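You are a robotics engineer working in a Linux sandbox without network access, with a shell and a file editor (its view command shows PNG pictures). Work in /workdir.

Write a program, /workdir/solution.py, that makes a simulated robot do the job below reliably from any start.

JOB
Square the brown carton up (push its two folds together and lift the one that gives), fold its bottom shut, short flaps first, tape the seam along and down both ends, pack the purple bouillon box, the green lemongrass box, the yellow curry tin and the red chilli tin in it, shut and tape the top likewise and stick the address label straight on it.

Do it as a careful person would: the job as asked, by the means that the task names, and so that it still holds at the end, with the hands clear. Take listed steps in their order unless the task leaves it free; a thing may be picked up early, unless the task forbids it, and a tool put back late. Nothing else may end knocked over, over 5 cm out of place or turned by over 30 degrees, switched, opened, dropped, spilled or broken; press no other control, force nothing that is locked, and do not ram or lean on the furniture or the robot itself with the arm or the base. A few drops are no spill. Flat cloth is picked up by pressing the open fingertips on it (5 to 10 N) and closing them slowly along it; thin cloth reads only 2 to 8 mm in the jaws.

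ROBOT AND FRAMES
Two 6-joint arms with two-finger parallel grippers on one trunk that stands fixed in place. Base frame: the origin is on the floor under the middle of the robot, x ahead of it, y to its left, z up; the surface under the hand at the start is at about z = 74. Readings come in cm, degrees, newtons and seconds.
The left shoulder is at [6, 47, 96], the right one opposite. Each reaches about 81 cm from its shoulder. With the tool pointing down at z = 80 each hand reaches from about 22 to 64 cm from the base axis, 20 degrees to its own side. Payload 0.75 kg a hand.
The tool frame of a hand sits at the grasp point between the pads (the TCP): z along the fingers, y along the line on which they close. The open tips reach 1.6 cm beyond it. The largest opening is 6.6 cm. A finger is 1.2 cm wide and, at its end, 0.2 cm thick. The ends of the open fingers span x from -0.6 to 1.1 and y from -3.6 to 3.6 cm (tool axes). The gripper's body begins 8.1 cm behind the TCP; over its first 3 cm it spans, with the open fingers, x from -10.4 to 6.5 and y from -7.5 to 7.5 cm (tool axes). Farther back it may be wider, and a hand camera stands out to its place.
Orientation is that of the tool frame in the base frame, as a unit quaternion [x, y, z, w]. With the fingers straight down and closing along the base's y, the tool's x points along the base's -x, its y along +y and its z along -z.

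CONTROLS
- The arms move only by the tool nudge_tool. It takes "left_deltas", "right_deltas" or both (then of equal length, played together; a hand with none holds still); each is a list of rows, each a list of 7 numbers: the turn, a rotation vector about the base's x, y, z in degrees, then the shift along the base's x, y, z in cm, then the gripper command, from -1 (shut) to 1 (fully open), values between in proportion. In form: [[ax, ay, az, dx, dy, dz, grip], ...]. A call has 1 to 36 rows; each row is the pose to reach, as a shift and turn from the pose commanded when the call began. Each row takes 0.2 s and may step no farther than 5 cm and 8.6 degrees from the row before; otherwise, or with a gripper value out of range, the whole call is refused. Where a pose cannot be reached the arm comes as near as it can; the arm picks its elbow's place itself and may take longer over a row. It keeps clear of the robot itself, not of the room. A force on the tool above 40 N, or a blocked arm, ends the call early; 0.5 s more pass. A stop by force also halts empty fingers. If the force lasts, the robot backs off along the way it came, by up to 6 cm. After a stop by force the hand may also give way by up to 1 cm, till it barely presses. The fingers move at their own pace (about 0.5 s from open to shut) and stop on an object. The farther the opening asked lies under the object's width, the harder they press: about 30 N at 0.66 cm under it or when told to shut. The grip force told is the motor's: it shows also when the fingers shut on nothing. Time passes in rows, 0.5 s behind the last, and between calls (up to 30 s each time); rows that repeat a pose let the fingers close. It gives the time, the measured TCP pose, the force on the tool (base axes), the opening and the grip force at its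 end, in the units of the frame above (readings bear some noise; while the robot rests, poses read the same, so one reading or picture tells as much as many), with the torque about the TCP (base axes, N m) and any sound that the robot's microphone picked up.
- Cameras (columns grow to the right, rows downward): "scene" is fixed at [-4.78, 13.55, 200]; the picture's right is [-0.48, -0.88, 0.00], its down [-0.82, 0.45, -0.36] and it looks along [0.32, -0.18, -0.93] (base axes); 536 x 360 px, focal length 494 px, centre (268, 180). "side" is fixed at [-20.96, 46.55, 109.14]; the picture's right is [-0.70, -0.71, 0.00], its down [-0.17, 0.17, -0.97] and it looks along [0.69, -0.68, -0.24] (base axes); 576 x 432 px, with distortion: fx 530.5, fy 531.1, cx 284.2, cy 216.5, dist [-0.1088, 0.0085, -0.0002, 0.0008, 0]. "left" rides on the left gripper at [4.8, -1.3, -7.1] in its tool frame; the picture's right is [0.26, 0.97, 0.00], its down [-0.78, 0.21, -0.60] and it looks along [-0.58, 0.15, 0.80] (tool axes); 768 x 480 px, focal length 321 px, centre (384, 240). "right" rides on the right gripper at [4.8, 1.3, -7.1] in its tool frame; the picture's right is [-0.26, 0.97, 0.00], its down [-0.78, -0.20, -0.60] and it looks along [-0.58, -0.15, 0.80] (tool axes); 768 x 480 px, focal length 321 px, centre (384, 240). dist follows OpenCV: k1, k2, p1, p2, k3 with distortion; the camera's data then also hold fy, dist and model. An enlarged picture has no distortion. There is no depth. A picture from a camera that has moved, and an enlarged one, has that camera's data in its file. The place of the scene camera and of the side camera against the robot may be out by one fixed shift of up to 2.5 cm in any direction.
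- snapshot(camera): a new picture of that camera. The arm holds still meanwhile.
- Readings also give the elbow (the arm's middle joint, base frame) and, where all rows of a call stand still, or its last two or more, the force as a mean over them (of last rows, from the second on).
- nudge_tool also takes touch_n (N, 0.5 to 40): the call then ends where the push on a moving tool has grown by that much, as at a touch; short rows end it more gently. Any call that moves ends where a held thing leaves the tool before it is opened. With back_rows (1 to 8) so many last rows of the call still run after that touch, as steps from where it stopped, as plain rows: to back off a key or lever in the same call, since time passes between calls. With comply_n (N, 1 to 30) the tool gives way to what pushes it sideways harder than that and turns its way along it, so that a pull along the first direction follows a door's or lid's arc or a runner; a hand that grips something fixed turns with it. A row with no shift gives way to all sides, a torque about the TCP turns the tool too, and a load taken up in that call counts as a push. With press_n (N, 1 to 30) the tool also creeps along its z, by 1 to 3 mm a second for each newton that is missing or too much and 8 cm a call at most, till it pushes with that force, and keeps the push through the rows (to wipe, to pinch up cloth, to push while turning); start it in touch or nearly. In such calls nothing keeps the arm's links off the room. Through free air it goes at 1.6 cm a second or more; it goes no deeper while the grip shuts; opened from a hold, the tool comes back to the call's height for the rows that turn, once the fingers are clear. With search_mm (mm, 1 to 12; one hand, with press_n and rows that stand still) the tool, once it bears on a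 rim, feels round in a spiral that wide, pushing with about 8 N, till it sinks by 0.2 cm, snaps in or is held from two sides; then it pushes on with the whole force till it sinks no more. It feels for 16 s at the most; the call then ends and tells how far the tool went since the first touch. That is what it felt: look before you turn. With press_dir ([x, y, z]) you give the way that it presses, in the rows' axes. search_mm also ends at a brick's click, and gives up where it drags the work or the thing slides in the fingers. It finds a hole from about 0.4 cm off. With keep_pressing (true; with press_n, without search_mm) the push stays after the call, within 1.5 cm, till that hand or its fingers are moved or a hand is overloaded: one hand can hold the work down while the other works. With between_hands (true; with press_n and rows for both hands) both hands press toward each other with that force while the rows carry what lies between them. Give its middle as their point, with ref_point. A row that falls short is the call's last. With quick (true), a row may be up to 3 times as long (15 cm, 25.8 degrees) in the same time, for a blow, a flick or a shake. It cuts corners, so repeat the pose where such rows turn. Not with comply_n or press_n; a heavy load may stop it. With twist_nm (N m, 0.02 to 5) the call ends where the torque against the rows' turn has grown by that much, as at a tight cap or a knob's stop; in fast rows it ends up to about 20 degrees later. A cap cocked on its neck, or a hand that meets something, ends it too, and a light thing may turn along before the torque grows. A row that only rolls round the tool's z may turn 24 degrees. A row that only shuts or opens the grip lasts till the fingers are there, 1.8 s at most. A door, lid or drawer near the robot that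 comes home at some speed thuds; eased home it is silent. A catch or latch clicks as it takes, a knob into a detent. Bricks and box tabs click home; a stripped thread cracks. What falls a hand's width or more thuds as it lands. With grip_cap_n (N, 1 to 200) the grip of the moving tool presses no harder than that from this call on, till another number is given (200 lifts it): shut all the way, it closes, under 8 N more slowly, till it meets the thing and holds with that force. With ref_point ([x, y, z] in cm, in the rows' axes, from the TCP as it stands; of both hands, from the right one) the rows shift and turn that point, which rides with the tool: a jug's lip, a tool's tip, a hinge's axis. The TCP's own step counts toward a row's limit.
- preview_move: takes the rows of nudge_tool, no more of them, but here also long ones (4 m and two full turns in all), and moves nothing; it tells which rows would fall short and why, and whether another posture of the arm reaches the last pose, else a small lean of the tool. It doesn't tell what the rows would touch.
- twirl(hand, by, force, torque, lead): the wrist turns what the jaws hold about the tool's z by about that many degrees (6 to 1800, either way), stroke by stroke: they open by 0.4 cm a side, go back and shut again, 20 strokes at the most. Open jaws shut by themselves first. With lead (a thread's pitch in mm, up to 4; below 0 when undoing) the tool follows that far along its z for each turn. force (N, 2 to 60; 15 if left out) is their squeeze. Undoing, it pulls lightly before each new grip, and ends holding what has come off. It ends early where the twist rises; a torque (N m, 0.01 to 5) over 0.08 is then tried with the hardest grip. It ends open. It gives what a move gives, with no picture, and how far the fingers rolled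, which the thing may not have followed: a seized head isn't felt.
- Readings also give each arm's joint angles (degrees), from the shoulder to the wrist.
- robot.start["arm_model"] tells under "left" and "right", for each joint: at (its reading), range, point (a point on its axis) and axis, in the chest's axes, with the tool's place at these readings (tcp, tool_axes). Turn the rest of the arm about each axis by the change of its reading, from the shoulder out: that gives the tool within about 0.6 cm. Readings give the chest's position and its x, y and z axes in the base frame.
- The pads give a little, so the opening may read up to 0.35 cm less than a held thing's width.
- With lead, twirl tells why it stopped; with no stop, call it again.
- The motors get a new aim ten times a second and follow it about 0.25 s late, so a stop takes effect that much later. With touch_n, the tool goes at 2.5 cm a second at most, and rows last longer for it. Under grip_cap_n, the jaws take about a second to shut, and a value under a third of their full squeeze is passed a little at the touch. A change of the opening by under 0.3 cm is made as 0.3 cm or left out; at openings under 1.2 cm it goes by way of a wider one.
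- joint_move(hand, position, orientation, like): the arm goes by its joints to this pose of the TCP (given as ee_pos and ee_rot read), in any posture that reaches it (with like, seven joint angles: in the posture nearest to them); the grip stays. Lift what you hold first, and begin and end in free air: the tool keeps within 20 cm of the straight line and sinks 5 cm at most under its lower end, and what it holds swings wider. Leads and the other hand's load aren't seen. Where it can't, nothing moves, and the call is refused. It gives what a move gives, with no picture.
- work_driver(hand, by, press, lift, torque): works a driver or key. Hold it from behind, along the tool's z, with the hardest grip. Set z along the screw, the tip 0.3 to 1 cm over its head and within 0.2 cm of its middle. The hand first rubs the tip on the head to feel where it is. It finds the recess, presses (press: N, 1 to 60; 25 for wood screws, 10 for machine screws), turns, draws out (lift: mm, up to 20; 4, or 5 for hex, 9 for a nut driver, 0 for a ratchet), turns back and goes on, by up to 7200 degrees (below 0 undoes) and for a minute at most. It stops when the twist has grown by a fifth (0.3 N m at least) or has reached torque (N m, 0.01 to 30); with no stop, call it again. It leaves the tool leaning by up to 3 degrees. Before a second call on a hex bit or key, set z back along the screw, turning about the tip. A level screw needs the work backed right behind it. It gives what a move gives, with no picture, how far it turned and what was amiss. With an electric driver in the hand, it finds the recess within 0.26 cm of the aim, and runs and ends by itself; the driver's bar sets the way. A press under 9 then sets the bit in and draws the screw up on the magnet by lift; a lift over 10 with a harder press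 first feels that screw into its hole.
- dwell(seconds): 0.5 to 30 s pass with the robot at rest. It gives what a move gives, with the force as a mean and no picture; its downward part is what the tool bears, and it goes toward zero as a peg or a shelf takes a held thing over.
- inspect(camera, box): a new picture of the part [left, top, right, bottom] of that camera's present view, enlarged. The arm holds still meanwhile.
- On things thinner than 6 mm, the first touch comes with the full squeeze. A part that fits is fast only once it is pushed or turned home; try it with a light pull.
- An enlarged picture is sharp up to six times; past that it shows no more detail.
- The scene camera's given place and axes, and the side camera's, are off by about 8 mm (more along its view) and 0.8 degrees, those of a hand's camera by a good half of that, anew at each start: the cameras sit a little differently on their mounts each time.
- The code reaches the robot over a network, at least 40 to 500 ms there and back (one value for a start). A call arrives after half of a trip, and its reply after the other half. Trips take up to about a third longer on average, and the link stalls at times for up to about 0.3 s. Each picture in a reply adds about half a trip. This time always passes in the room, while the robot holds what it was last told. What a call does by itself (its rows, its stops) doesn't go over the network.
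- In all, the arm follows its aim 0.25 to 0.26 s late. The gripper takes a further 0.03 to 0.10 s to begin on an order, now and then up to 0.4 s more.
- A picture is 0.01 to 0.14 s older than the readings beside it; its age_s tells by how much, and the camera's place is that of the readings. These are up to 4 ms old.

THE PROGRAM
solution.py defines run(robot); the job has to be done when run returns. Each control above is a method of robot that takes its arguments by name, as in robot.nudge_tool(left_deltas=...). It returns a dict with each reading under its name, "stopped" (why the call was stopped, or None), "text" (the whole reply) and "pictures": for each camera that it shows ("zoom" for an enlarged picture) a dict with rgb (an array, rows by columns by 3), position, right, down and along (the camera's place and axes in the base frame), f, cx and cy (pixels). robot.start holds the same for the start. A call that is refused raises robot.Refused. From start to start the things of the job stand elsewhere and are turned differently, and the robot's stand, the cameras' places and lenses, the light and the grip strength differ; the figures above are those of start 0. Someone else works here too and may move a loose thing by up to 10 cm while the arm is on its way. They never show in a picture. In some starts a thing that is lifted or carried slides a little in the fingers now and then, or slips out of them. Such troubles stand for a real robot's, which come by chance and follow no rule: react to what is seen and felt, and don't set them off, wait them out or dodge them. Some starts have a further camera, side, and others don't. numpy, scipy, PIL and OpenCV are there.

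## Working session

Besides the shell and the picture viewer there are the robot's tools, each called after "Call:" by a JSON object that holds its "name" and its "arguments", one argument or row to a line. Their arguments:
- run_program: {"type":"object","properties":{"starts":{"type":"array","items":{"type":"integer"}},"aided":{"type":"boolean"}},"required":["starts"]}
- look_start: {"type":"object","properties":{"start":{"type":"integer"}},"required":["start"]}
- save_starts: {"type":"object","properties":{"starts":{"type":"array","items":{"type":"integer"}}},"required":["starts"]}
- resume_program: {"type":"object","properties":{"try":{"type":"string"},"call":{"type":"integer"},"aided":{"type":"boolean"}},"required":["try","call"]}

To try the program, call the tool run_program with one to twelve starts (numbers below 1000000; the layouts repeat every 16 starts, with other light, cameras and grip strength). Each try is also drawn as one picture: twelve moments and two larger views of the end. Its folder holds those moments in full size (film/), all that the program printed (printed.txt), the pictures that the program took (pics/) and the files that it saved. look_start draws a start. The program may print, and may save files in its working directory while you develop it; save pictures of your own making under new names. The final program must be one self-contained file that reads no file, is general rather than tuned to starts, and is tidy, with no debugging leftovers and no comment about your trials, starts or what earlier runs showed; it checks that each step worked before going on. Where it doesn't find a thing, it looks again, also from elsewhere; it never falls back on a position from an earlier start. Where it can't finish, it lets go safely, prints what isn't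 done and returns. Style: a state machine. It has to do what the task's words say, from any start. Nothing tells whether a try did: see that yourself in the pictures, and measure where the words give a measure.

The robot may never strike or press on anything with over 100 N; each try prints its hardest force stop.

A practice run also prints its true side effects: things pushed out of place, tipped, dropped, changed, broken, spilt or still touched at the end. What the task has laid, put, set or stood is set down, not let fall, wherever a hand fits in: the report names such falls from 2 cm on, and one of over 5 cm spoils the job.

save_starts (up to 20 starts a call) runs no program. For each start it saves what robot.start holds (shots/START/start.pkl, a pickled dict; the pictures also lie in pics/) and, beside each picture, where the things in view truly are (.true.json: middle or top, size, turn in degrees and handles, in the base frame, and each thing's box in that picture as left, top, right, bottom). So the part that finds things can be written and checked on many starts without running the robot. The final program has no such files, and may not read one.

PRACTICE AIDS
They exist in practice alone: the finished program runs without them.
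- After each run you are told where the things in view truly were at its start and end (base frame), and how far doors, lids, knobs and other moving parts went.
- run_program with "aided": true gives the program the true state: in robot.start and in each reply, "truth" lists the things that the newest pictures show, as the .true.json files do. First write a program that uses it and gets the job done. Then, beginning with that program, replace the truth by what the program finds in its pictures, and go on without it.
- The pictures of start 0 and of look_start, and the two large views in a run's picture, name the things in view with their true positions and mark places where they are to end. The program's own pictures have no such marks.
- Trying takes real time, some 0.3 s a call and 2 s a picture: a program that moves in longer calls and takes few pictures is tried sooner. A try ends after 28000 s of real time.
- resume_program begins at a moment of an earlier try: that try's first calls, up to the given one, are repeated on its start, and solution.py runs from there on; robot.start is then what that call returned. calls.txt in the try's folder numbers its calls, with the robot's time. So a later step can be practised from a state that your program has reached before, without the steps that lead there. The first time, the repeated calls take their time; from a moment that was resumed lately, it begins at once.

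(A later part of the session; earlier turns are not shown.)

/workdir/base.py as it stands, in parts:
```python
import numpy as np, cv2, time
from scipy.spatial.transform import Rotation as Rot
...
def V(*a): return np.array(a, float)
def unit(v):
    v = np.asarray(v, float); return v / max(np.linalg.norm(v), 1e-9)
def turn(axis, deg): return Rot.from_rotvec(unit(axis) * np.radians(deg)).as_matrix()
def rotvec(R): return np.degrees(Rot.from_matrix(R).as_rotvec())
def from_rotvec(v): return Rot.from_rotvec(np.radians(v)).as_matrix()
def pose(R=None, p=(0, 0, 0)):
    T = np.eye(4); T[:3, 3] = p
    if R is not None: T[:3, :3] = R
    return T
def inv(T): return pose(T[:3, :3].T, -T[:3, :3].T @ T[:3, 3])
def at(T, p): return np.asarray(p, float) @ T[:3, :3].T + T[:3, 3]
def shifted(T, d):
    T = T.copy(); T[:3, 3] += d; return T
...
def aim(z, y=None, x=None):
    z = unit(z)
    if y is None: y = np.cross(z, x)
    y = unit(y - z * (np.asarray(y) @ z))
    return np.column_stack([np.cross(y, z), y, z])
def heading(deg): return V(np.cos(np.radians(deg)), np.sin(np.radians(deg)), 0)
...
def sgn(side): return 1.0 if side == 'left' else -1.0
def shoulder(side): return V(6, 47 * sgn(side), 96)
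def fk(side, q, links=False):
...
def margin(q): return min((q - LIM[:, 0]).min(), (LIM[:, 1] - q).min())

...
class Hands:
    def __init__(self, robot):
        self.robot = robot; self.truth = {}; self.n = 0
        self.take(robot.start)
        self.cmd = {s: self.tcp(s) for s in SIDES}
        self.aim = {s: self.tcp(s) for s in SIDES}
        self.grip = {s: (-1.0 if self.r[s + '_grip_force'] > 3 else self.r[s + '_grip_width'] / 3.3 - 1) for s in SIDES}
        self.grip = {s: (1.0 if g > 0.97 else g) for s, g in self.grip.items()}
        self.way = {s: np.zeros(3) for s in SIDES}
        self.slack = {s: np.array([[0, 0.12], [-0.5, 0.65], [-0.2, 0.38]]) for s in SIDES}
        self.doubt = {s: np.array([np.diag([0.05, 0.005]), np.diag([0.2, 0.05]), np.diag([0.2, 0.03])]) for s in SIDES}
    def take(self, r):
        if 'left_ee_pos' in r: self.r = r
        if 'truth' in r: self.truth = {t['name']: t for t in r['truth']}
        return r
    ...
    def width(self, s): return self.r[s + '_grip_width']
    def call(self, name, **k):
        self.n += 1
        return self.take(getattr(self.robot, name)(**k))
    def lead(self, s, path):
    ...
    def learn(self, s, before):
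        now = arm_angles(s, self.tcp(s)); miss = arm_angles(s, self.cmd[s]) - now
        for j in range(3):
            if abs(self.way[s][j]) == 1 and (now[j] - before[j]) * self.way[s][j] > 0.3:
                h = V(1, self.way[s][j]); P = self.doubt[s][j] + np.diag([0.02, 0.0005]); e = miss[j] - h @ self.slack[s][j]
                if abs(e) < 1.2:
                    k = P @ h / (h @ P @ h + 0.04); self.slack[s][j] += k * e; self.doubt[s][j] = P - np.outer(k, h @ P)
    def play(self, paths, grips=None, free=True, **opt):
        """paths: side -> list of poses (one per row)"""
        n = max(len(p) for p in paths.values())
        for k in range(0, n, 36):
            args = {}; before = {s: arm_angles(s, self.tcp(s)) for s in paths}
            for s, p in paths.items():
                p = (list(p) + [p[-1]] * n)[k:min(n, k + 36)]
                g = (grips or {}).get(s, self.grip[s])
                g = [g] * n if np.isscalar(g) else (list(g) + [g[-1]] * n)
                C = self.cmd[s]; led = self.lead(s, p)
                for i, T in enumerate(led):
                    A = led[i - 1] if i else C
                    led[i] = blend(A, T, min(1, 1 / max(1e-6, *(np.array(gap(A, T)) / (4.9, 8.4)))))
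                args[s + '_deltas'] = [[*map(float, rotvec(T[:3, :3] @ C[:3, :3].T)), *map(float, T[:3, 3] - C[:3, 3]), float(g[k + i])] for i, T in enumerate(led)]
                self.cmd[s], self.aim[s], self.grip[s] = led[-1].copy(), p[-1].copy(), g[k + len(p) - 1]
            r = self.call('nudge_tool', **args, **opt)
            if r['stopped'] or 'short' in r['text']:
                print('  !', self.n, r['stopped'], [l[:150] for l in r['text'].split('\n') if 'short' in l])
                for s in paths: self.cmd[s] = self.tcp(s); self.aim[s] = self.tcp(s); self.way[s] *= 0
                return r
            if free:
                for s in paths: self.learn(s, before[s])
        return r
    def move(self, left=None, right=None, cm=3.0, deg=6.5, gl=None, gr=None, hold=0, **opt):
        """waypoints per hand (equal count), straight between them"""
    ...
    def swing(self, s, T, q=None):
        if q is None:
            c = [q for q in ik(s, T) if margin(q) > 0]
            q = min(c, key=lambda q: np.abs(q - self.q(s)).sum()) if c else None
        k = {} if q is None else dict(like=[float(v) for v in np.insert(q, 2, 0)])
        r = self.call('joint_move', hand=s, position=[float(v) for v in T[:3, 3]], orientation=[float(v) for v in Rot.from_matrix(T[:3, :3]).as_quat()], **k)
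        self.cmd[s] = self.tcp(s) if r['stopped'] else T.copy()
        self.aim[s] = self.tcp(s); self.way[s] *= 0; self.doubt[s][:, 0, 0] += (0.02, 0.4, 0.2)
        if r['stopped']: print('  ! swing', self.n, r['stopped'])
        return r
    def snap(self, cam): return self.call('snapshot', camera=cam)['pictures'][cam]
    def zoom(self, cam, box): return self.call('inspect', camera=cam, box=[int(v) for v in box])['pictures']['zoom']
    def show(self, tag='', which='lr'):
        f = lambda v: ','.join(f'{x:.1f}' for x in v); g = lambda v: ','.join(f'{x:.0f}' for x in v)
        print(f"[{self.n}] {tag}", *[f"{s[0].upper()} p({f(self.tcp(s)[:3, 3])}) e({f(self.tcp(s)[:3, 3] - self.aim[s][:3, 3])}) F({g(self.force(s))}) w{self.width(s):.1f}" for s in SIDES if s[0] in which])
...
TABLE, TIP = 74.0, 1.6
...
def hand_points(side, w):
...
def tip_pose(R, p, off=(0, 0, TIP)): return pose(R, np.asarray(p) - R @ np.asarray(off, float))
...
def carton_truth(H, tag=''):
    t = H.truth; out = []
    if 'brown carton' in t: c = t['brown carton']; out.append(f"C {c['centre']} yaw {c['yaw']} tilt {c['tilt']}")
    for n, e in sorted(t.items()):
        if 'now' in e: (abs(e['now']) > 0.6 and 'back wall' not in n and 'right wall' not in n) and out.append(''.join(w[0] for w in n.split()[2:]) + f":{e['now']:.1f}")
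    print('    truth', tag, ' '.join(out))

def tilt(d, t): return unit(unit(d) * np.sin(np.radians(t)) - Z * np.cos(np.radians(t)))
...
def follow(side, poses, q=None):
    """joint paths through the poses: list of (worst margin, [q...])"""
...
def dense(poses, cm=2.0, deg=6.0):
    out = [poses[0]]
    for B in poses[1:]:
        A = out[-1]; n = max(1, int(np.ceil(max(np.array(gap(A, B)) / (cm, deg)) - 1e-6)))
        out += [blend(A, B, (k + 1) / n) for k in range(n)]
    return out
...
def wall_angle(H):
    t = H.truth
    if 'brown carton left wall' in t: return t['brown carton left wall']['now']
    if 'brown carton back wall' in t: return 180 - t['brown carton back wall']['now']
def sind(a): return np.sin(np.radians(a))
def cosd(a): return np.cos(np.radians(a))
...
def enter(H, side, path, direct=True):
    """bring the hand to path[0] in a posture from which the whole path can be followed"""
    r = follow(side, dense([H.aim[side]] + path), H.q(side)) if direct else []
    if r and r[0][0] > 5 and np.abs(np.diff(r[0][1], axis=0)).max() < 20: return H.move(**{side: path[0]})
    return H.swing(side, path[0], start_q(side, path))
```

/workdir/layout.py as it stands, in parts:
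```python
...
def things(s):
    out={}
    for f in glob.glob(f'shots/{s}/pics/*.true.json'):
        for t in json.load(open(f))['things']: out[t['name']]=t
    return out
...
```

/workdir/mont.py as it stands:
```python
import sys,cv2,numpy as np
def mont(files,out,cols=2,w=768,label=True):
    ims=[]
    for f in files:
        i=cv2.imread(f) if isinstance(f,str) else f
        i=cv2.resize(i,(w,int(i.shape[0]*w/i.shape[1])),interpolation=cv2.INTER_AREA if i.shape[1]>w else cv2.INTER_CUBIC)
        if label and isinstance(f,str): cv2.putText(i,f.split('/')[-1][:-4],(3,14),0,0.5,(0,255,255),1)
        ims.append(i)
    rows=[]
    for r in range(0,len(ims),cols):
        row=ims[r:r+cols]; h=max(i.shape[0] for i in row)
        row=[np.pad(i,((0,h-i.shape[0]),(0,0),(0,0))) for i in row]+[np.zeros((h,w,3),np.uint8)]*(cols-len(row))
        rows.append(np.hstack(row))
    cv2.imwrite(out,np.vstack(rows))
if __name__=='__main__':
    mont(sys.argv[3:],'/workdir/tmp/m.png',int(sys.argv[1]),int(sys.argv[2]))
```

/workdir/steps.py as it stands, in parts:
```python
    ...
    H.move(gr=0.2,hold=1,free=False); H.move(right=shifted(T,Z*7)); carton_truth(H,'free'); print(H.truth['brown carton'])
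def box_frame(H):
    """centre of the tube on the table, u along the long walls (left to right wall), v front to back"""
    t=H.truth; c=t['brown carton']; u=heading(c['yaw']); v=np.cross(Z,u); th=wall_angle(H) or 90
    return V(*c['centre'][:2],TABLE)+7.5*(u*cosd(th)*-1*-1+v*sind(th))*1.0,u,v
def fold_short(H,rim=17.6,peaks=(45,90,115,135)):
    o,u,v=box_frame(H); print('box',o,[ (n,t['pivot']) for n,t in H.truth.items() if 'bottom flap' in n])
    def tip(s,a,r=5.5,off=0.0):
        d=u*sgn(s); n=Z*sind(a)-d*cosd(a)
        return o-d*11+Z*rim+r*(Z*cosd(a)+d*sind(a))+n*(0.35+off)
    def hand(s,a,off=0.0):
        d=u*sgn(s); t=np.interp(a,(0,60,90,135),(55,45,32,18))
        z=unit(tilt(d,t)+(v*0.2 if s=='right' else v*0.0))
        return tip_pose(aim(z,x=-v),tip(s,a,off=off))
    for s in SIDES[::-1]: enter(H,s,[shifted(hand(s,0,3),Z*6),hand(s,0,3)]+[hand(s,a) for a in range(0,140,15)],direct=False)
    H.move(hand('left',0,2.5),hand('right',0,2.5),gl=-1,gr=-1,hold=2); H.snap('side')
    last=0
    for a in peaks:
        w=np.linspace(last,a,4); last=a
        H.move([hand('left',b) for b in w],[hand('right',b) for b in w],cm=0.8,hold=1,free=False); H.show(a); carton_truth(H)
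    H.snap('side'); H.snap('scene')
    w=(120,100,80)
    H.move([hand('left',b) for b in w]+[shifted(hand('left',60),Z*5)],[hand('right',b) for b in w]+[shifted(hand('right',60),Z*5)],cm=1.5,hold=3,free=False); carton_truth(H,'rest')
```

Call:
{"name": "resume_program", "arguments": {
  "try": "043_start8",
  "call": 35,
  "aided": true
}}

```text
start 8: the program ran to its end; ended at 108 s after 22 calls; force stops 0; side effects: none; picture: runs/044_start8/film.png
truly, at the start (base frame, cm): brown carton middle [43.1, -2.4, 74.2], turned -76.0 degrees; purple bouillon box middle [36.5, 14.4, 75.6], turned 177.0 degrees; brown carton inside top [38.8, -3.4, 81.8], turned -76.0 degrees; green lemongrass box middle [39.8, 23.9, 75.7], turned 159.0 degrees; yellow curry tin middle [52.4, 16.5, 75.9], turned -108.0 degrees; red chilli tin middle [52.5, 27.1, 75.8], turned 156.0 degrees; address label middle [62.8, 21.5, 81.5], turned -105.0 degrees; brown carton left bottom flap middle [34.1, -1.0, 74.8], turned to 0.0 degrees (shut 90.0, open 0.0); brown carton front bottom flap middle [34.5, -4.5, 74.2], turned to 0.0 degrees (shut 90.0, open 0.0); brown carton left wall middle [42.3, 1.0, 74.8], turned to 2.0 degrees (shut 90.0, open 0.0); brown carton back bottom flap middle [38.0, -19.0, 75.1], turned to 0.0 degrees (shut 90.0, open 0.0); brown carton back wall middle [46.6, -17.0, 75.1], turned to 178.0 degrees (shut 90.0, open 0.0); brown carton right bottom flap middle [39.2, -22.4, 74.4], turned to -0.0 degrees (shut 90.0, open 0.0); brown carton left top flap middle [50.6, 3.0, 74.8], turned to 0.0 degrees (shut 90.0, open 0.0); brown carton front top flap middle [51.8, -0.3, 74.2], turned to 0.0 degrees (shut 90.0, open 0.0); brown carton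 right wall middle [47.5, -20.4, 74.4], turned to 2.0 degrees (shut 90.0, open 0.0)
truly, at the end (base frame, cm): brown carton middle [33.6, -26.2, 86.6], turned -51.0 degrees; purple bouillon box middle [36.5, 14.4, 75.6], turned 177.0 degrees; brown carton inside top [39.5, -21.4, 91.1], turned -51.0 degrees; green lemongrass box middle [39.8, 23.9, 75.7], turned 159.0 degrees; yellow curry tin middle [52.4, 16.5, 75.9], turned -108.0 degrees; red chilli tin middle [52.5, 27.1, 75.8], turned 156.0 degrees; address label middle [62.8, 21.5, 81.5], turned -105.0 degrees; brown carton left bottom flap middle [32.8, -12.9, 95.1], turned to 0.4 degrees (shut 90.0, open 0.0); brown carton back bottom flap middle [46.0, -17.0, 95.5], turned to -1.0 degrees (shut 90.0, open 0.0); brown carton right bottom flap middle [45.2, -28.3, 94.1], turned to 42.5 degrees (shut 90.0, open 0.0); brown carton front bottom flap middle [33.6, -26.2, 95.5], turned to 0.0 degrees (shut 90.0, open 0.0); brown carton left wall middle [32.8, -12.9, 86.6], turned to 87.3 degrees (shut 90.0, open 0.0); brown carton back wall middle [46.0, -17.1, 86.6], turned to 92.7 degrees (shut 90.0, open 0.0); brown carton right wall middle [46.8, -30.3, 86.6], turned to 87.3 degrees (shut 90.0, open 0.0); brown carton left top flap middle [32.8, -12.9, 78.2], turned to 0.0 degrees (shut 90.0, open 0.0); brown carton back top flap middle [45.9, -17.1, 77.8], turned to 0.6 degrees (shut 90.0, open 0.0)
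truly, parts that move: brown carton left bottom flap turns from 90 (shut) to 0 (open) degrees: 0 at the start, 0 to 4.5 on the way, 0.4 at the end; brown carton front bottom flap turns from 90 (shut) to 0 (open) degrees: 0 at the start, 0 to 0 on the way, 0 at the end; brown carton left wall turns from 90 (shut) to 0 (open) degrees: 2 at the start, 2 to 135 on the way, 87.3 at the end; brown carton back bottom flap turns from 90 (shut) to 0 (open) degrees: 0 at the start, -5.3 to 0.9 on the way, -1 at the end; brown carton back wall turns from 90 (shut) to 0 (open) degrees: 178 at the start, 45 to 178 on the way, 92.7 at the end; brown carton right bottom flap turns from 90 (shut) to 0 (open) degrees: -0 at the start, -2.3 to 82.5 on the way, 42.5 at the end; brown carton left top flap turns from 90 (shut) to 0 (open) degrees: 0 at the start, 0 to 0 on the way, 0 at the end; brown carton front top flap turns from 90 (shut) to 0 (open) degrees: 0 at the start, 0 to 1.5 on the way, 1.1 at the end
    truth 148 C [46.6, -27.0, 92.3] yaw -43.0 tilt 82 bbf:-5.3 lbf:1.2 lw:135.0 rbf:-1.4
    truth rest C [33.7, -21.4, 92.0] yaw -44.0 tilt 86 bbf:-2.4 lbf:1.2 lw:82.4 rbf:-1.4
    truth 157.88 C [47.1, -27.2, 92.2] yaw -43.0 tilt 82 bbf:-4.6 lbf:3.1 lw:135.0 rbf:-1.4
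    truth rest C [34.4, -22.1, 91.8] yaw -44.0 tilt 85 bbf:-2.9 lbf:1.5 lw:86.1 rbf:-1.4
    truth 162.95 C [47.3, -27.1, 92.1] yaw -43.0 tilt 81 bbf:-4.5 lbf:4.5 lw:135.0 rbf:-1.4
    truth rest C [34.7, -22.4, 91.8] yaw -44.0 tilt 85 bbf:-3.0 lbf:1.5 lw:88.1 rbf:-1.4
    truth down C [32.2, -19.9, 86.8] yaw -44.0 tilt 89 bbf:0.8 lbf:1.5 lw:87.7 rbf:-1.4
    truth free C [33.0, -20.1, 86.6] yaw -43.0 tilt 90 bbf:0.9 lbf:1.4 lw:87.7 rbf:-1.4
{'name': 'brown carton', 'centre': [33.0, -20.1, 86.6], 'size': [22.0, 10.1, 0.4], 'yaw': -43.0, 'tilt': 90, 'foot_top_z': [81.6, 91.7]}
box [ 38.33 -14.82  74.  ] [('brown carton back bottom flap', [44.0, -9.3, 91.7]), ('brown carton left bottom flap', [30.4, -7.0, 91.3]), ('brown carton front bottom flap', [33.0, -20.1, 91.7]), ('brown carton right bottom flap', [46.6, -22.4, 91.3])]
[16] 45 L p(32.0,-8.9,95.5) e(-0.1,0.1,-1.3) F(-3,10,1) w0.0 R p(44.4,-21.2,96.4) e(0.0,-0.3,-0.4) F(10,2,2) w0.0
    truth  C [32.6, -23.2, 86.6] yaw -58.0 tilt 90 bbf:-0.9 btf:-1.5 lbf:2.9 lw:87.3 rbf:58.4
[17] 90 L p(33.8,-10.3,92.0) e(0.1,0.2,-1.3) F(-5,12,-0) w0.0 R p(42.4,-19.3,92.9) e(-0.3,0.1,-0.3) F(7,4,2) w0.0
    truth  C [33.3, -26.0, 86.6] yaw -51.0 tilt 90 bbf:-1.0 ftf:1.5 lbf:1.5 lw:86.8 rbf:64.3
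[18] 115 L p(33.7,-10.4,90.3) e(0.1,0.0,-0.8) F(-5,13,0) w0.0 R p(42.3,-19.0,90.8) e(-0.6,0.5,-0.2) F(5,5,2) w0.0
    truth  C [33.5, -26.2, 86.6] yaw -51.0 tilt 90 bbf:-1.0 ftf:1.2 lbf:2.7 lw:87.1 rbf:74.1
[19] 135 L p(33.3,-10.2,90.3) e(0.4,-0.4,0.9) F(-5,11,10) w0.0 R p(42.3,-19.1,89.2) e(-1.2,1.0,-0.2) F(1,5,3) w0.0
    truth  C [33.5, -26.2, 86.6] yaw -51.0 tilt 90 bbf:-1.0 ftf:1.1 lbf:4.3 lw:87.3 rbf:82.5
    truth rest C [33.6, -26.2, 86.6] yaw -51.0 tilt 90 bbf:-1.0 lw:87.3 rbf:42.5 rtf:1.2
```

```bash
cd /workdir; ls runs/044_start8/pics runs/044_start8/film; cat runs/044_start8/calls.txt | tail -22; python3 mont.py 3 520 runs/044_start8/pics/*_side.png runs/044_start8/pics/0[1-9]*_scene.png runs/044_start8/pics/0[0-9]*_right.png
```

```text
runs/044_start8/film:
00_24s.png
01_29s.png
02_40s.png
03_48s.png
04_54s.png
05_59s.png
06_75s.png
07_83s.png
08_88s.png
09_94s.png
10_105s.png
11_108s.png

runs/044_start8/pics:
057_right.json
057_right.png
067_side.json
067_side.png
073_side.json
073_side.png
074_scene.json
074_scene.png
36 63.7 s nudge_tool
37 67.2 s nudge_tool
38 71.6 s nudge_tool
39 75.0 s nudge_tool
40 79.5 s nudge_tool
41 83.0 s nudge_tool
42 83.1 s snapshot
43 84.2 s nudge_tool
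44 86.5 s nudge_tool
45 88.2 s nudge_tool
46 89.4 s nudge_tool
47 91.3 s joint_move
48 94.1 s joint_move
49 95.6 s nudge_tool
50 95.7 s snapshot
51 98.8 s nudge_tool
52 101.0 s nudge_tool
53 102.7 s nudge_tool
54 104.3 s nudge_tool
55 104.5 s snapshot
56 104.7 s snapshot
57 108.0 s nudge_tool
```

View /workdir/runs/044_start8/film.png

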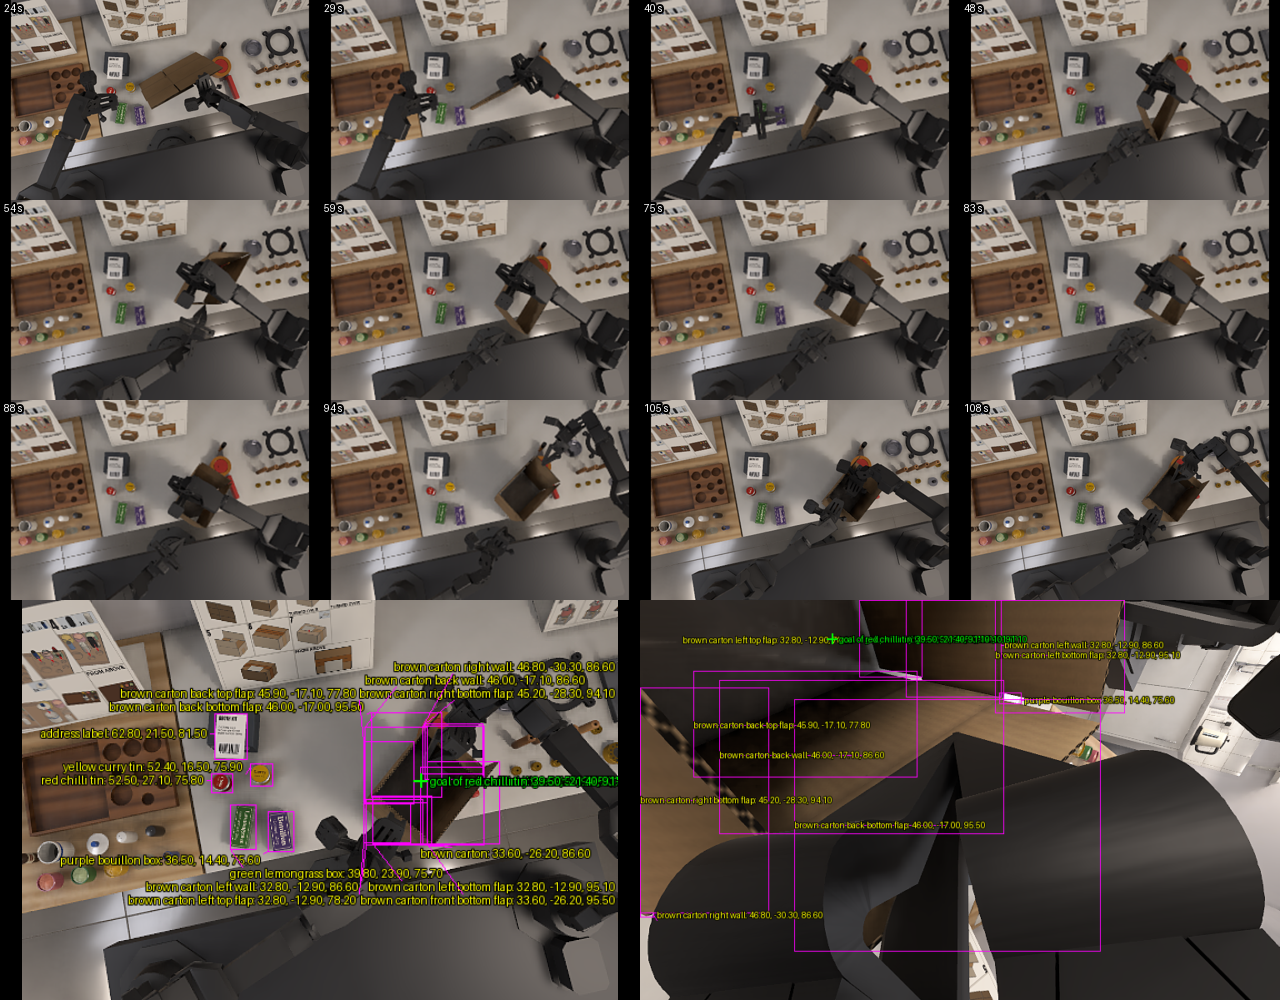

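```bash
cd /workdir
python3 - <<'E'
s=open('steps.py').read()
s=s[:s.index("def fold_short")]+'''def fold_short(H,s,rim=17.3,peaks=(45,90,115,135,150)):
    o,u,v=box_frame(H); b='left' if s=='right' else 'right'; d=u*sgn(s)
    def tip(a,r=5.8,off=0.0):
        n=Z*sind(a)-d*cosd(a)
        return o-d*11+Z*rim+r*(Z*cosd(a)+d*sind(a))+n*(0.35+off)
    def hand(a,off=0.0):
        t=np.interp(a,(0,60,90,135,150),(55,45,32,15,5))
        z=unit(tilt(d,t)+v*0.2*(s=='right'))
        return tip_pose(aim(z,x=-v),tip(a,off=off))
    def stop(off): return tip_pose(aim(tilt(-d,50),x=-Z),o+d*(11.3+off)+Z*(rim-1.8))
    enter(H,s,[shifted(hand(0,3),Z*6),hand(0,3)]+[hand(a) for a in range(0,150,15)],direct=True)
    enter(H,b,[shifted(stop(5),Z*9),stop(4),stop(0)],direct=True)
    g=lambda a,c: dict(gl=a,gr=c) if s=='left' else dict(gl=c,gr=a)
    H.move(**{s:hand(0,2.5),b:stop(3)},**g(-1,1),hold=2); H.move(**{b:stop(0.2)},cm=1,hold=1); H.show('ready'); carton_truth(H)
    last=0
    for a in peaks:
        w=np.linspace(last,a,4); last=a
        H.move(**{s:[hand(c) for c in w]},cm=0.8,hold=1,free=False); H.show(a); carton_truth(H)
    H.snap('side'); H.call('dwell',seconds=2)
    H.move(**{s:[hand(c) for c in (135,120,100,80)]+[shifted(hand(50),Z*5),shifted(hand(0,3),Z*6)],b:stop(3)},cm=2,hold=2,free=False); H.show('rest'); carton_truth(H)
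'''
open('steps.py','w').write(s)
E
cat > solution.py <<'E'
import sys; sys.path.insert(0,'/workdir')
from steps import *
def run(robot):
    H=Hands(robot)
    fold_short(H,'right'); fold_short(H,'left')
E
cat > tmp/d.py <<'E'
from steps import *
def run(robot):
    H=Hands(robot); u=heading(-45); v=np.cross(Z,u)
    H.truth['brown carton'].update(centre=[*(V(41.5,-8,86)+2*u-15*v)],yaw=-45); H.truth['brown carton left wall']['now']=90
    import steps; steps.wall_angle=lambda H:90
    fold_short(H,'right'); fold_short(H,'left')
E
python3 dry.py 8 tmp/d.py
```

```text
  check left fails (1, array([ 77.,  11.,  97., -52.,  34., 156.]), array([ 67.,  54.,  37.,  -6.,  75., 112.]))
  DRY call 15 left margin 2 [ 77.  16. 102. -66.  28. 173.] [26.9  -3.9  97.87]
  DRY call 21 left margin -999 [ 66.  58.  29.  -4.  82. 111.] [32.03 -9.13 88.13]
dry ok
```

Call:
{"name": "resume_program", "arguments": {
  "try": "044_start8",
  "call": 48,
  "aided": true
}}

```text
start 8: the program crashed; ended at 120 s after 13 calls; force stops 0; side effects: none; picture: runs/045_start8/film.png
truly, at the start (base frame, cm): brown carton middle [43.1, -2.4, 74.2], turned -76.0 degrees; purple bouillon box middle [36.5, 14.4, 75.6], turned 177.0 degrees; brown carton inside top [38.8, -3.4, 81.8], turned -76.0 degrees; green lemongrass box middle [39.8, 23.9, 75.7], turned 159.0 degrees; yellow curry tin middle [52.4, 16.5, 75.9], turned -108.0 degrees; red chilli tin middle [52.5, 27.1, 75.8], turned 156.0 degrees; address label middle [62.8, 21.5, 81.5], turned -105.0 degrees; brown carton left bottom flap middle [34.1, -1.0, 74.8], turned to 0.0 degrees (shut 90.0, open 0.0); brown carton front bottom flap middle [34.5, -4.5, 74.2], turned to 0.0 degrees (shut 90.0,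 open 0.0); brown carton left wall middle [42.3, 1.0, 74.8], turned to 2.0 degrees (shut 90.0, open 0.0); brown carton back bottom flap middle [38.0, -19.0, 75.1], turned to 0.0 degrees (shut 90.0, open 0.0); brown carton back wall middle [46.6, -17.0, 75.1], turned to 178.0 degrees (shut 90.0, open 0.0); brown carton right bottom flap middle [39.2, -22.4, 74.4], turned to -0.0 degrees (shut 90.0, open 0.0); brown carton left top flap middle [50.6, 3.0, 74.8], turned to 0.0 degrees (shut 90.0, open 0.0); brown carton front top flap middle [51.8, -0.3, 74.2], turned to 0.0 degrees (shut 90.0, open 0.0); brown carton right wall middle [47.5, -20.4, 74.4], turned to 2.0 degrees (shut 90.0, open 0.0)
truly, at the end (base frame, cm): brown carton middle [39.1, -21.5, 86.6], turned -5.0 degrees; purple bouillon box middle [36.5, 14.4, 75.6], turned 177.0 degrees; brown carton inside top [39.8, -13.9, 91.1], turned -5.0 degrees; green lemongrass box middle [39.8, 23.9, 75.7], turned 159.0 degrees; yellow curry tin middle [52.4, 16.5, 75.9], turned -108.0 degrees; red chilli tin middle [52.5, 27.1, 75.8], turned 156.0 degrees; address label middle [62.8, 21.5, 81.5], turned -105.0 degrees; brown carton left bottom flap middle [31.7, -13.7, 95.1], turned to -1.3 degrees (shut 90.0, open 0.0); brown carton left wall middle [31.8, -13.8, 86.6], turned to 65.0 degrees (shut 90.0, open 0.0); brown carton back bottom flap middle [46.7, -8.2, 95.5], turned to 0.3 degrees (shut 90.0, open 0.0); brown carton back wall middle [46.7, -8.2, 86.6], turned to 115.0 degrees (shut 90.0, open 0.0); brown carton left top flap middle [31.8, -13.8, 78.2], turned to 0.0 degrees (shut 90.0, open 0.0); brown carton front bottom flap middle [39.1, -21.4, 95.5], turned to 1.3 degrees (shut 90.0, open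 0.0); brown carton right bottom flap middle [53.9, -15.9, 95.1], turned to 1.2 degrees (shut 90.0, open 0.0); brown carton back top flap middle [46.7, -8.2, 77.8], turned to 0.3 degrees (shut 90.0, open 0.0); brown carton front top flap middle [39.1, -21.5, 77.8], turned to 0.2 degrees (shut 90.0, open 0.0)
truly, parts that move: brown carton left bottom flap turns from 90 (shut) to 0 (open) degrees: 0 at the start, -1.3 to 4.5 on the way, -1.3 at the end; brown carton front bottom flap turns from 90 (shut) to 0 (open) degrees: 0 at the start, 0 to 9.1 on the way, 1.3 at the end; brown carton left wall turns from 90 (shut) to 0 (open) degrees: 2 at the start, 2 to 135 on the way, 65 at the end; brown carton back bottom flap turns from 90 (shut) to 0 (open) degrees: 0 at the start, -5.3 to 0.9 on the way, 0.3 at the end; brown carton back wall turns from 90 (shut) to 0 (open) degrees: 178 at the start, 45 to 178 on the way, 115 at the end; brown carton right bottom flap turns from 90 (shut) to 0 (open) degrees: -0 at the start, -1.5 to 1.2 on the way, 1.2 at the end; brown carton left top flap turns from 90 (shut) to 0 (open) degrees: 0 at the start, 0 to 0 on the way, 0 at the end; brown carton front top flap turns from 90 (shut) to 0 (open) degrees: 0 at the start, 0 to 1.4 on the way, 0.2 at the end
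,97.8) e(-0.4,-0.2,1.1) F(8,1,-2) w0.0
    truth  C [33.8, -20.3, 86.7] yaw -21.0 tilt 90 ftf:1.0 lbf:1.4 lw:55.5 rbf:1.2
[6] 90 L p(33.0,-7.8,92.2) e(-0.7,-0.4,1.7) F(-3,6,-0) w6.6 R p(43.1,-23.4,94.3) e(-0.6,-0.1,1.3) F(7,1,-0) w0.0
    truth  C [39.0, -21.6, 86.6] yaw -6.0 tilt 90 ftf:0.8 lbf:1.4 lw:65.2 rbf:1.2
[7] 115 L p(33.0,-7.8,92.2) e(-0.6,-0.4,1.7) F(-3,5,0) w6.6 R p(43.3,-23.5,92.0) e(-0.5,-0.1,1.3) F(7,2,-0) w0.0
    truth  C [39.1, -21.6, 86.6] yaw -5.0 tilt 90 ftf:0.7 lbf:1.4 lw:65.0 rbf:1.2
[8] 135 L p(33.1,-7.8,92.2) e(-0.6,-0.4,1.7) F(-1,6,1) w6.6 R p(43.6,-23.8,91.0) e(-0.6,0.4,2.0) F(-2,-2,15) w0.0
    truth  C [39.1, -21.5, 86.6] yaw -5.0 tilt 90 fbf:2.7 lbf:1.3 lw:65.0 rbf:1.2
[9] 150 L p(33.1,-7.8,92.2) e(-0.6,-0.4,1.7) F(-2,5,2) w6.6 R p(44.6,-24.1,91.9) e(-0.1,0.8,3.9) F(3,2,25) w0.0
    truth  C [39.1, -21.5, 86.6] yaw -5.0 tilt 90 fbf:9.1 lbf:-1.3 lw:65.0 rbf:1.2
[12] rest L p(31.6,-5.3,91.9) e(-0.6,-0.2,1.4) F(4,-9,-2) w6.6 R p(48.6,-31.4,105.2) e(-0.2,-0.0,1.2) F(-7,0,-2) w0.0
    truth  C [39.1, -21.5, 86.6] yaw -5.0 tilt 90 fbf:1.3 lbf:-1.3 lw:65.0 rbf:1.2
  check left fails []
Traceback (most recent call last):
  File "solution.py", line 5, in run
    fold_short(H,'right'); fold_short(H,'left')
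                           ~~~~~~~~~~^^^^^^^^^^
  File "/workdir/steps.py", line 88, in fold_short
    enter(H,s,[shifted(hand(0,3),Z*6),hand(0,3)]+[hand(a) for a in range(0,150,15)],direct=True)
    ~~~~~^^^^^^^^^^^^^^^^^^^^^^^^^^^^^^^^^^^^^^^^^^^^^^^^^^^^^^^^^^^^^^^^^^^^^^^^^^^^^^^^^^^^^^^
  File "/workdir/base.py", line 300, in enter
    return H.swing(side, path[0], start_q(side, path))
           ~~~~~~~^^^^^^^^^^^^^^^^^^^^^^^^^^^^^^^^^^^^
  File "/workdir/base.py", line 154, in swing
    r = self.call('joint_move', hand=s, position=[float(v) for v in T[:3, 3]], orientation=[float(v) for v in Rot.from_matrix(T[:3, :3]).as_quat()], **k)
  File "/workdir/base.py", line 94, in call
    return self.take(getattr(self.robot, name)(**k))
                     ~~~~~~~~~~~~~~~~~~~~~~~~~^^^^^
Refused: it found no way there; nothing moved
```

```bash
cd /workdir; head -8 runs/045_start8/printed.txt | cut -c1-200; tail -14 runs/045_start8/calls.txt; ls runs/045_start8/film; python3 mont.py 3 520 runs/045_start8/film/0[89]* runs/045_start8/film/1*  runs/045_start8/pics/*_side.png
```

```text
[4] ready L p(32.9,-7.8,92.2) e(-0.8,-0.4,1.7) F(-4,9,-0) w6.6 R p(48.0,-30.9,99.2) e(-0.6,0.0,1.2) F(0,0,2) w0.0
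    truth  C [34.1, -21.9, 86.6] yaw -56.0 tilt 90 bbf:0.9 ftf:1.4 lbf:1.4 lw:85.2 rbf:-1.5
[5] 45 L p(32.9,-7.8,92.2) e(-0.8,-0.4,1.7) F(-4,8,-0) w6.6 R p(44.4,-25.4,97.8) e(-0.4,-0.2,1.1) F(8,1,-2) w0.0
    truth  C [33.8, -20.3, 86.7] yaw -21.0 tilt 90 ftf:1.0 lbf:1.4 lw:55.5 rbf:1.2
[6] 90 L p(33.0,-7.8,92.2) e(-0.7,-0.4,1.7) F(-3,6,-0) w6.6 R p(43.1,-23.4,94.3) e(-0.6,-0.1,1.3) F(7,1,-0) w0.0
    truth  C [39.0, -21.6, 86.6] yaw -6.0 tilt 90 ftf:0.8 lbf:1.4 lw:65.2 rbf:1.2
[7] 115 L p(33.0,-7.8,92.2) e(-0.6,-0.4,1.7) F(-3,5,0) w6.6 R p(43.3,-23.5,92.0) e(-0.5,-0.1,1.3) F(7,2,-0) w0.0
    truth  C [39.1, -21.6, 86.6] yaw -5.0 tilt 90 ftf:0.7 lbf:1.4 lw:65.0 rbf:1.2
47 91.3 s joint_move
48 94.1 s joint_move
49 95.4 s nudge_tool
50 99.2 s nudge_tool
51 101.1 s nudge_tool
52 102.5 s nudge_tool
53 105.4 s nudge_tool
54 107.6 s nudge_tool
55 109.5 s nudge_tool
56 111.1 s nudge_tool
57 112.8 s nudge_tool
58 112.9 s snapshot
59 115.6 s dwell
60 119.9 s nudge_tool
00_54s.png
01_64s.png
02_72s.png
03_80s.png
04_86s.png
05_94s.png
06_94s.png
07_99s.png
08_105s.png
09_111s.png
10_120s.png
11_120s.png
```

View /workdir/tmp/m.png

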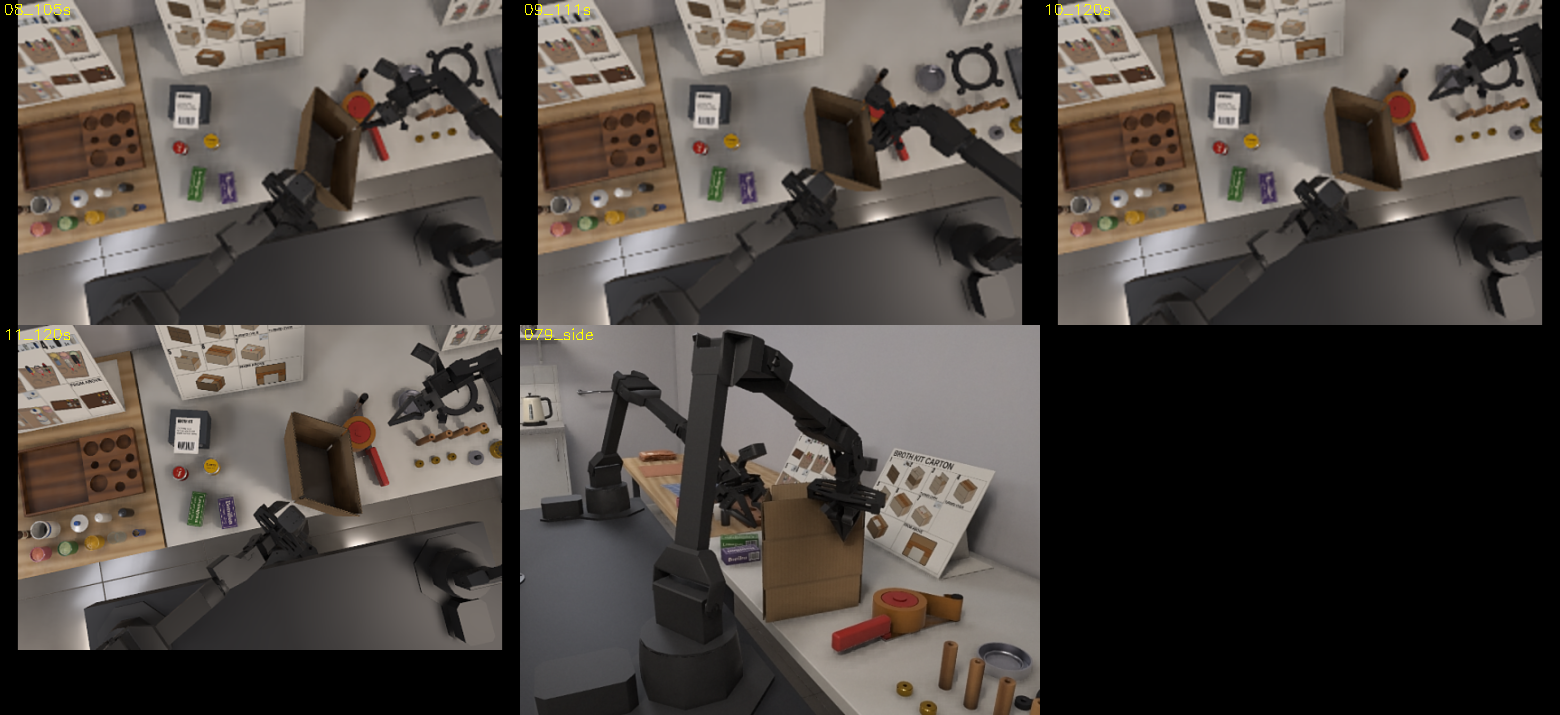

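```bash
cd /workdir; mkdir -p tmp/state; python3 - <<'E'
s=open('base.py').read()
s=s.replace('''def turn(axis, deg): return Rot.from_rotvec(unit(axis) * np.radians(deg)).as_matrix()''','''def turn(axis, deg):
    x, y, z = unit(axis); K = np.array([[0, -z, y], [z, 0, -x], [-y, x, 0]]); a = np.radians(deg)
    return np.eye(3) + np.sin(a) * K + (1 - np.cos(a)) * K @ K''')
s=s.replace('''    def take(self, r):''','''        self.things = {}; self.memo = {}
        f = self.key()
        if self.r['time_s'] > 0 and os.path.exists(f): self.__dict__.update(pickle.load(open(f, 'rb'))); print('state restored')
    def key(self): return '/workdir/tmp/state/%.1f_%.1f_%.1f.pkl' % (self.r['time_s'], self.r['left_ee_pos'][0], self.r['right_ee_pos'][1])
    def keep(self):
        if not hasattr(self.robot, 'put'): pickle.dump({k: getattr(self, k) for k in 'n cmd aim grip way slack doubt things memo truth'.split()}, open(self.key(), 'wb'))
    def take(self, r):''')
s=s.replace('''        self.n += 1
        return self.take(getattr(self.robot, name)(**k))''','''        self.n += 1; r = self.take(getattr(self.robot, name)(**k)); self.keep()
        return r''')
s=s.replace('''self.way[s] *= 0
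                return r
            if free:
                for s in paths: self.learn(s, before[s])
        return r''','''self.way[s] *= 0
                self.keep(); return r
            if free:
                for s in paths: self.learn(s, before[s])
        self.keep(); return r''')
s=s.replace('''r['stopped'])
        return r
    def snap''','''r['stopped'])
        self.keep(); return r
    def snap''')
s=s.replace("import numpy as np, cv2, time","import numpy as np, cv2, time, os, pickle")
s=s.replace("if 'truth' in r: self.truth = {t['name']: t for t in r['truth']}","if 'truth' in r: self.truth = {t['name']: t for t in r['truth']}; self.seen.update(self.truth)")
s=s.replace("self.truth = {}; self.n = 0","self.truth = {}; self.seen = {}; self.n = 0").replace("memo truth'","memo truth seen'")
s+='''

def other(side): return 'left' if side == 'right' else 'right'
def block(R, centre, size): return inv(pose(R, centre)), np.asarray(size, float) / 2
def distance(blocks, P):
    """signed distance of each point from the nearest block"""
    out = np.full(len(P), 99.0)
    for T, half in blocks:
        d = np.abs(at(T, P)) - half
        out = np.minimum(out, np.linalg.norm(np.maximum(d, 0), axis=1) + np.minimum(d.max(1), 0))
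    return out
_hp = {}
def body(side, q, w):
    """points on the arm and their radii"""
    T, e, wr = fk(side, q, True); k = (side, round(w))
    if k not in _hp: _hp[k] = hand_points(side, k[1])
    t = np.linspace(0, 1, 8)[:, None]
    links = np.vstack([wr + t * (e - wr), wr + t[:3] * (T[:3, 3] - wr), e + t[:5] * (shoulder(side) - e)])
    return np.vstack([at(T, _hp[k]), links]), np.r_[np.zeros(len(_hp[k])), np.full(len(links), 3.5)]
FIXED = [block(np.eye(3), (50, 0, TABLE - 20), (200, 300, 40)), block(np.eye(3), (-1, 0, 65), (40, 300, 40)), block(np.eye(3), (86, -5, 85), (40, 300, 40))]
def room(H, side, q, skip=(), peer=None):
    P, r = body(side, q, H.width(side))
    c = (distance(FIXED + [b for n, bs in H.things.items() if n not in skip for b in bs], P) - r).min()
    Q, rq = peer or body(other(side), H.q(other(side)), H.width(other(side)))
    return min(c, (np.linalg.norm(P[::2, None] - Q[None, ::2], axis=2) - r[::2, None] - rq[None, ::2]).min() - 2)
def route(H, side, a, b, want=3.0):
    """joint waypoints from a to b that keep clear"""
    peer = body(other(side), H.q(other(side)), H.width(other(side)))
    ca, cb = room(H, side, a, peer=peer), room(H, side, b, peer=peer)
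    def clear(p, q, cp, cq):
        n = int(np.abs((q - p) * (1, 1, 1, .4, .5, .3)).max() / 3) + 2; low = min(fk(side, p)[2, 3], fk(side, q)[2, 3]) - 4
        for t in sorted(np.linspace(0, 1, n + 1)[1:-1], key=lambda t: abs(t - 0.5)):
            x = p + (q - p) * t; T = fk(side, x); A, B = fk(side, p)[:3, 3], fk(side, q)[:3, 3]
            if T[2, 3] < low or np.linalg.norm(T[:3, 3] - A - (B - A) * t) > 16: return False
            if room(H, side, x, peer=peer) < min(want, cp - 0.3 + 8 * t, cq - 0.3 + 8 * (1 - t)): return False
        return True
    if clear(a, b, ca, cb): return [b]
    rng = np.random.default_rng(0); trees = [[(a, None)], [(b, None)]]
    for k in range(400):
        x = a + (b - a) * rng.uniform(0, 1) + rng.normal(0, 1, 6) * V(14, 12, 14, 20, 20, 20) * (0.5 + k / 150) + V(-8, -12, 0, 0, 0, 0)
        if margin(x) < 4 or room(H, side, x, peer=peer) < want + 0.5: continue
        links = [next((n for n in sorted(t, key=lambda n: np.abs(n[0] - x).sum())[:3] + t[:1] if clear(n[0], x, c if n[1] is None else 9, 9)), None) for t, c in zip(trees, (ca, cb))]
        if all(l is not None for l in links):
            chain = lambda n: [] if n is None else chain(n[1]) + [n[0]]
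            return chain(links[0])[1:] + [x] + chain(links[1])[::-1]
        for t, l in zip(trees, links):
            if l is not None: t.append((x, l))
    raise RuntimeError(f'no route for {side}: room {ca:.1f} -> {cb:.1f}')
def goto(H, side, path):
    """bring the hand to path[0], clear of everything, in a posture from which the path can be followed"""
    ways = follow(side, dense(path)); now = H.q(side)
    assert ways and ways[0][0] > 0, ('check', side, 'cannot follow', ways and (ways[0][0], ways[0][1][0], ways[0][1][-1]))
    q = min((w for w in ways if w[0] > min(10, ways[0][0] - 1)), key=lambda w: np.abs(w[1][0] - now).sum())[1][0]
    for x in route(H, side, now, q): H.swing(side, fk(side, x), x)
'''
open('base.py','w').write(s)
s=open('steps.py').read()
s=s.replace("def box_frame(H):","def tall(H,h=25.5,grow=0):\n    o,u,v=box_frame(H); H.things['box']=[block(np.column_stack([u,v,Z]),o+Z*h/2,(23+grow,16+grow,h))]\ndef box_frame(H):")
s=s.replace("t=H.truth; c=t['brown carton']; u=heading(c['yaw']); v=np.cross(Z,u); th=wall_angle(H) or 90","c=H.seen['brown carton']; u=heading(c['yaw']); v=np.cross(Z,u); th=wall_angle(H) or 90")
s=s.replace('''    enter(H,s,[shifted(hand(0,3),Z*6),hand(0,3)]+[hand(a) for a in range(0,150,15)],direct=True)
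    enter(H,b,[shifted(stop(5),Z*9),stop(4),stop(0)],direct=True)
''','''    tall(H); goto(H,s,[hand(0,5)]+[hand(a) for a in range(0,peaks[-1],15)]); carton_truth(H)
    goto(H,b,[stop(5),stop(0)]); carton_truth(H)
''')
s=s.replace("+[shifted(hand(50),Z*5),shifted(hand(0,3),Z*6)],b:stop(3)}","+[shifted(hand(50),Z*5),shifted(hand(0,3),Z*6)],b:stop(5)}")
open('steps.py','w').write(s)
E
cat > solution.py <<'E'
import sys; sys.path.insert(0,'/workdir')
from steps import *
def run(robot):
    H=Hands(robot)
    H.move(right=shifted(H.aim['right'],Z*2))
    fold_short(H,'right'); fold_short(H,'left',peaks=(45,90,115,135))
E
cat > tmp/d.py <<'E'
from steps import *
def run(robot):
    H=Hands(robot); u=heading(-45); v=np.cross(Z,u)
    H.truth['brown carton'].update(centre=[*(V(41.5,-8,86)+2*u-15*v)],yaw=-45); H.truth['brown carton left wall']['now']=90
    import steps; steps.wall_angle=lambda H:90
    H.swing('right',pose(aim(-Z,x=u),(41.5,-8,105.8)))
    fold_short(H,'right'); fold_short(H,'left',peaks=(45,90,115,135))
E
time python3 dry.py 8 tmp/d.py
```

```text
  DRY call 1 right swing impossible [41.5, -8.0, 105.8]
  DRY call 29 left margin 1 [ 67.  54.  37. 174. -75. -68.] [32.62 -9.72 88.99]
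  DRY call 32 left margin 1 [ 77.   9.  97. 128. -34. -24.] [ 26.24  -3.29 104.69]
dry ok
real	0m0.980s
user	0m1.038s
sys	0m0.072s
```

```bash
cd /workdir; sed -i '/Z\*2))/d' solution.py; sed -i 's/105.8/103.8/' tmp/d.py; time python3 dry.py 8 tmp/d.py
```

```text
  DRY call 30 left margin 1 [ 67.  54.  37. 174. -75. -68.] [32.62 -9.72 88.99]
  DRY call 33 left margin 1 [ 77.   9.  97. 128. -34. -24.] [ 26.24  -3.29 104.69]
dry ok
real	0m0.835s
user	0m0.999s
sys	0m0.040s
```

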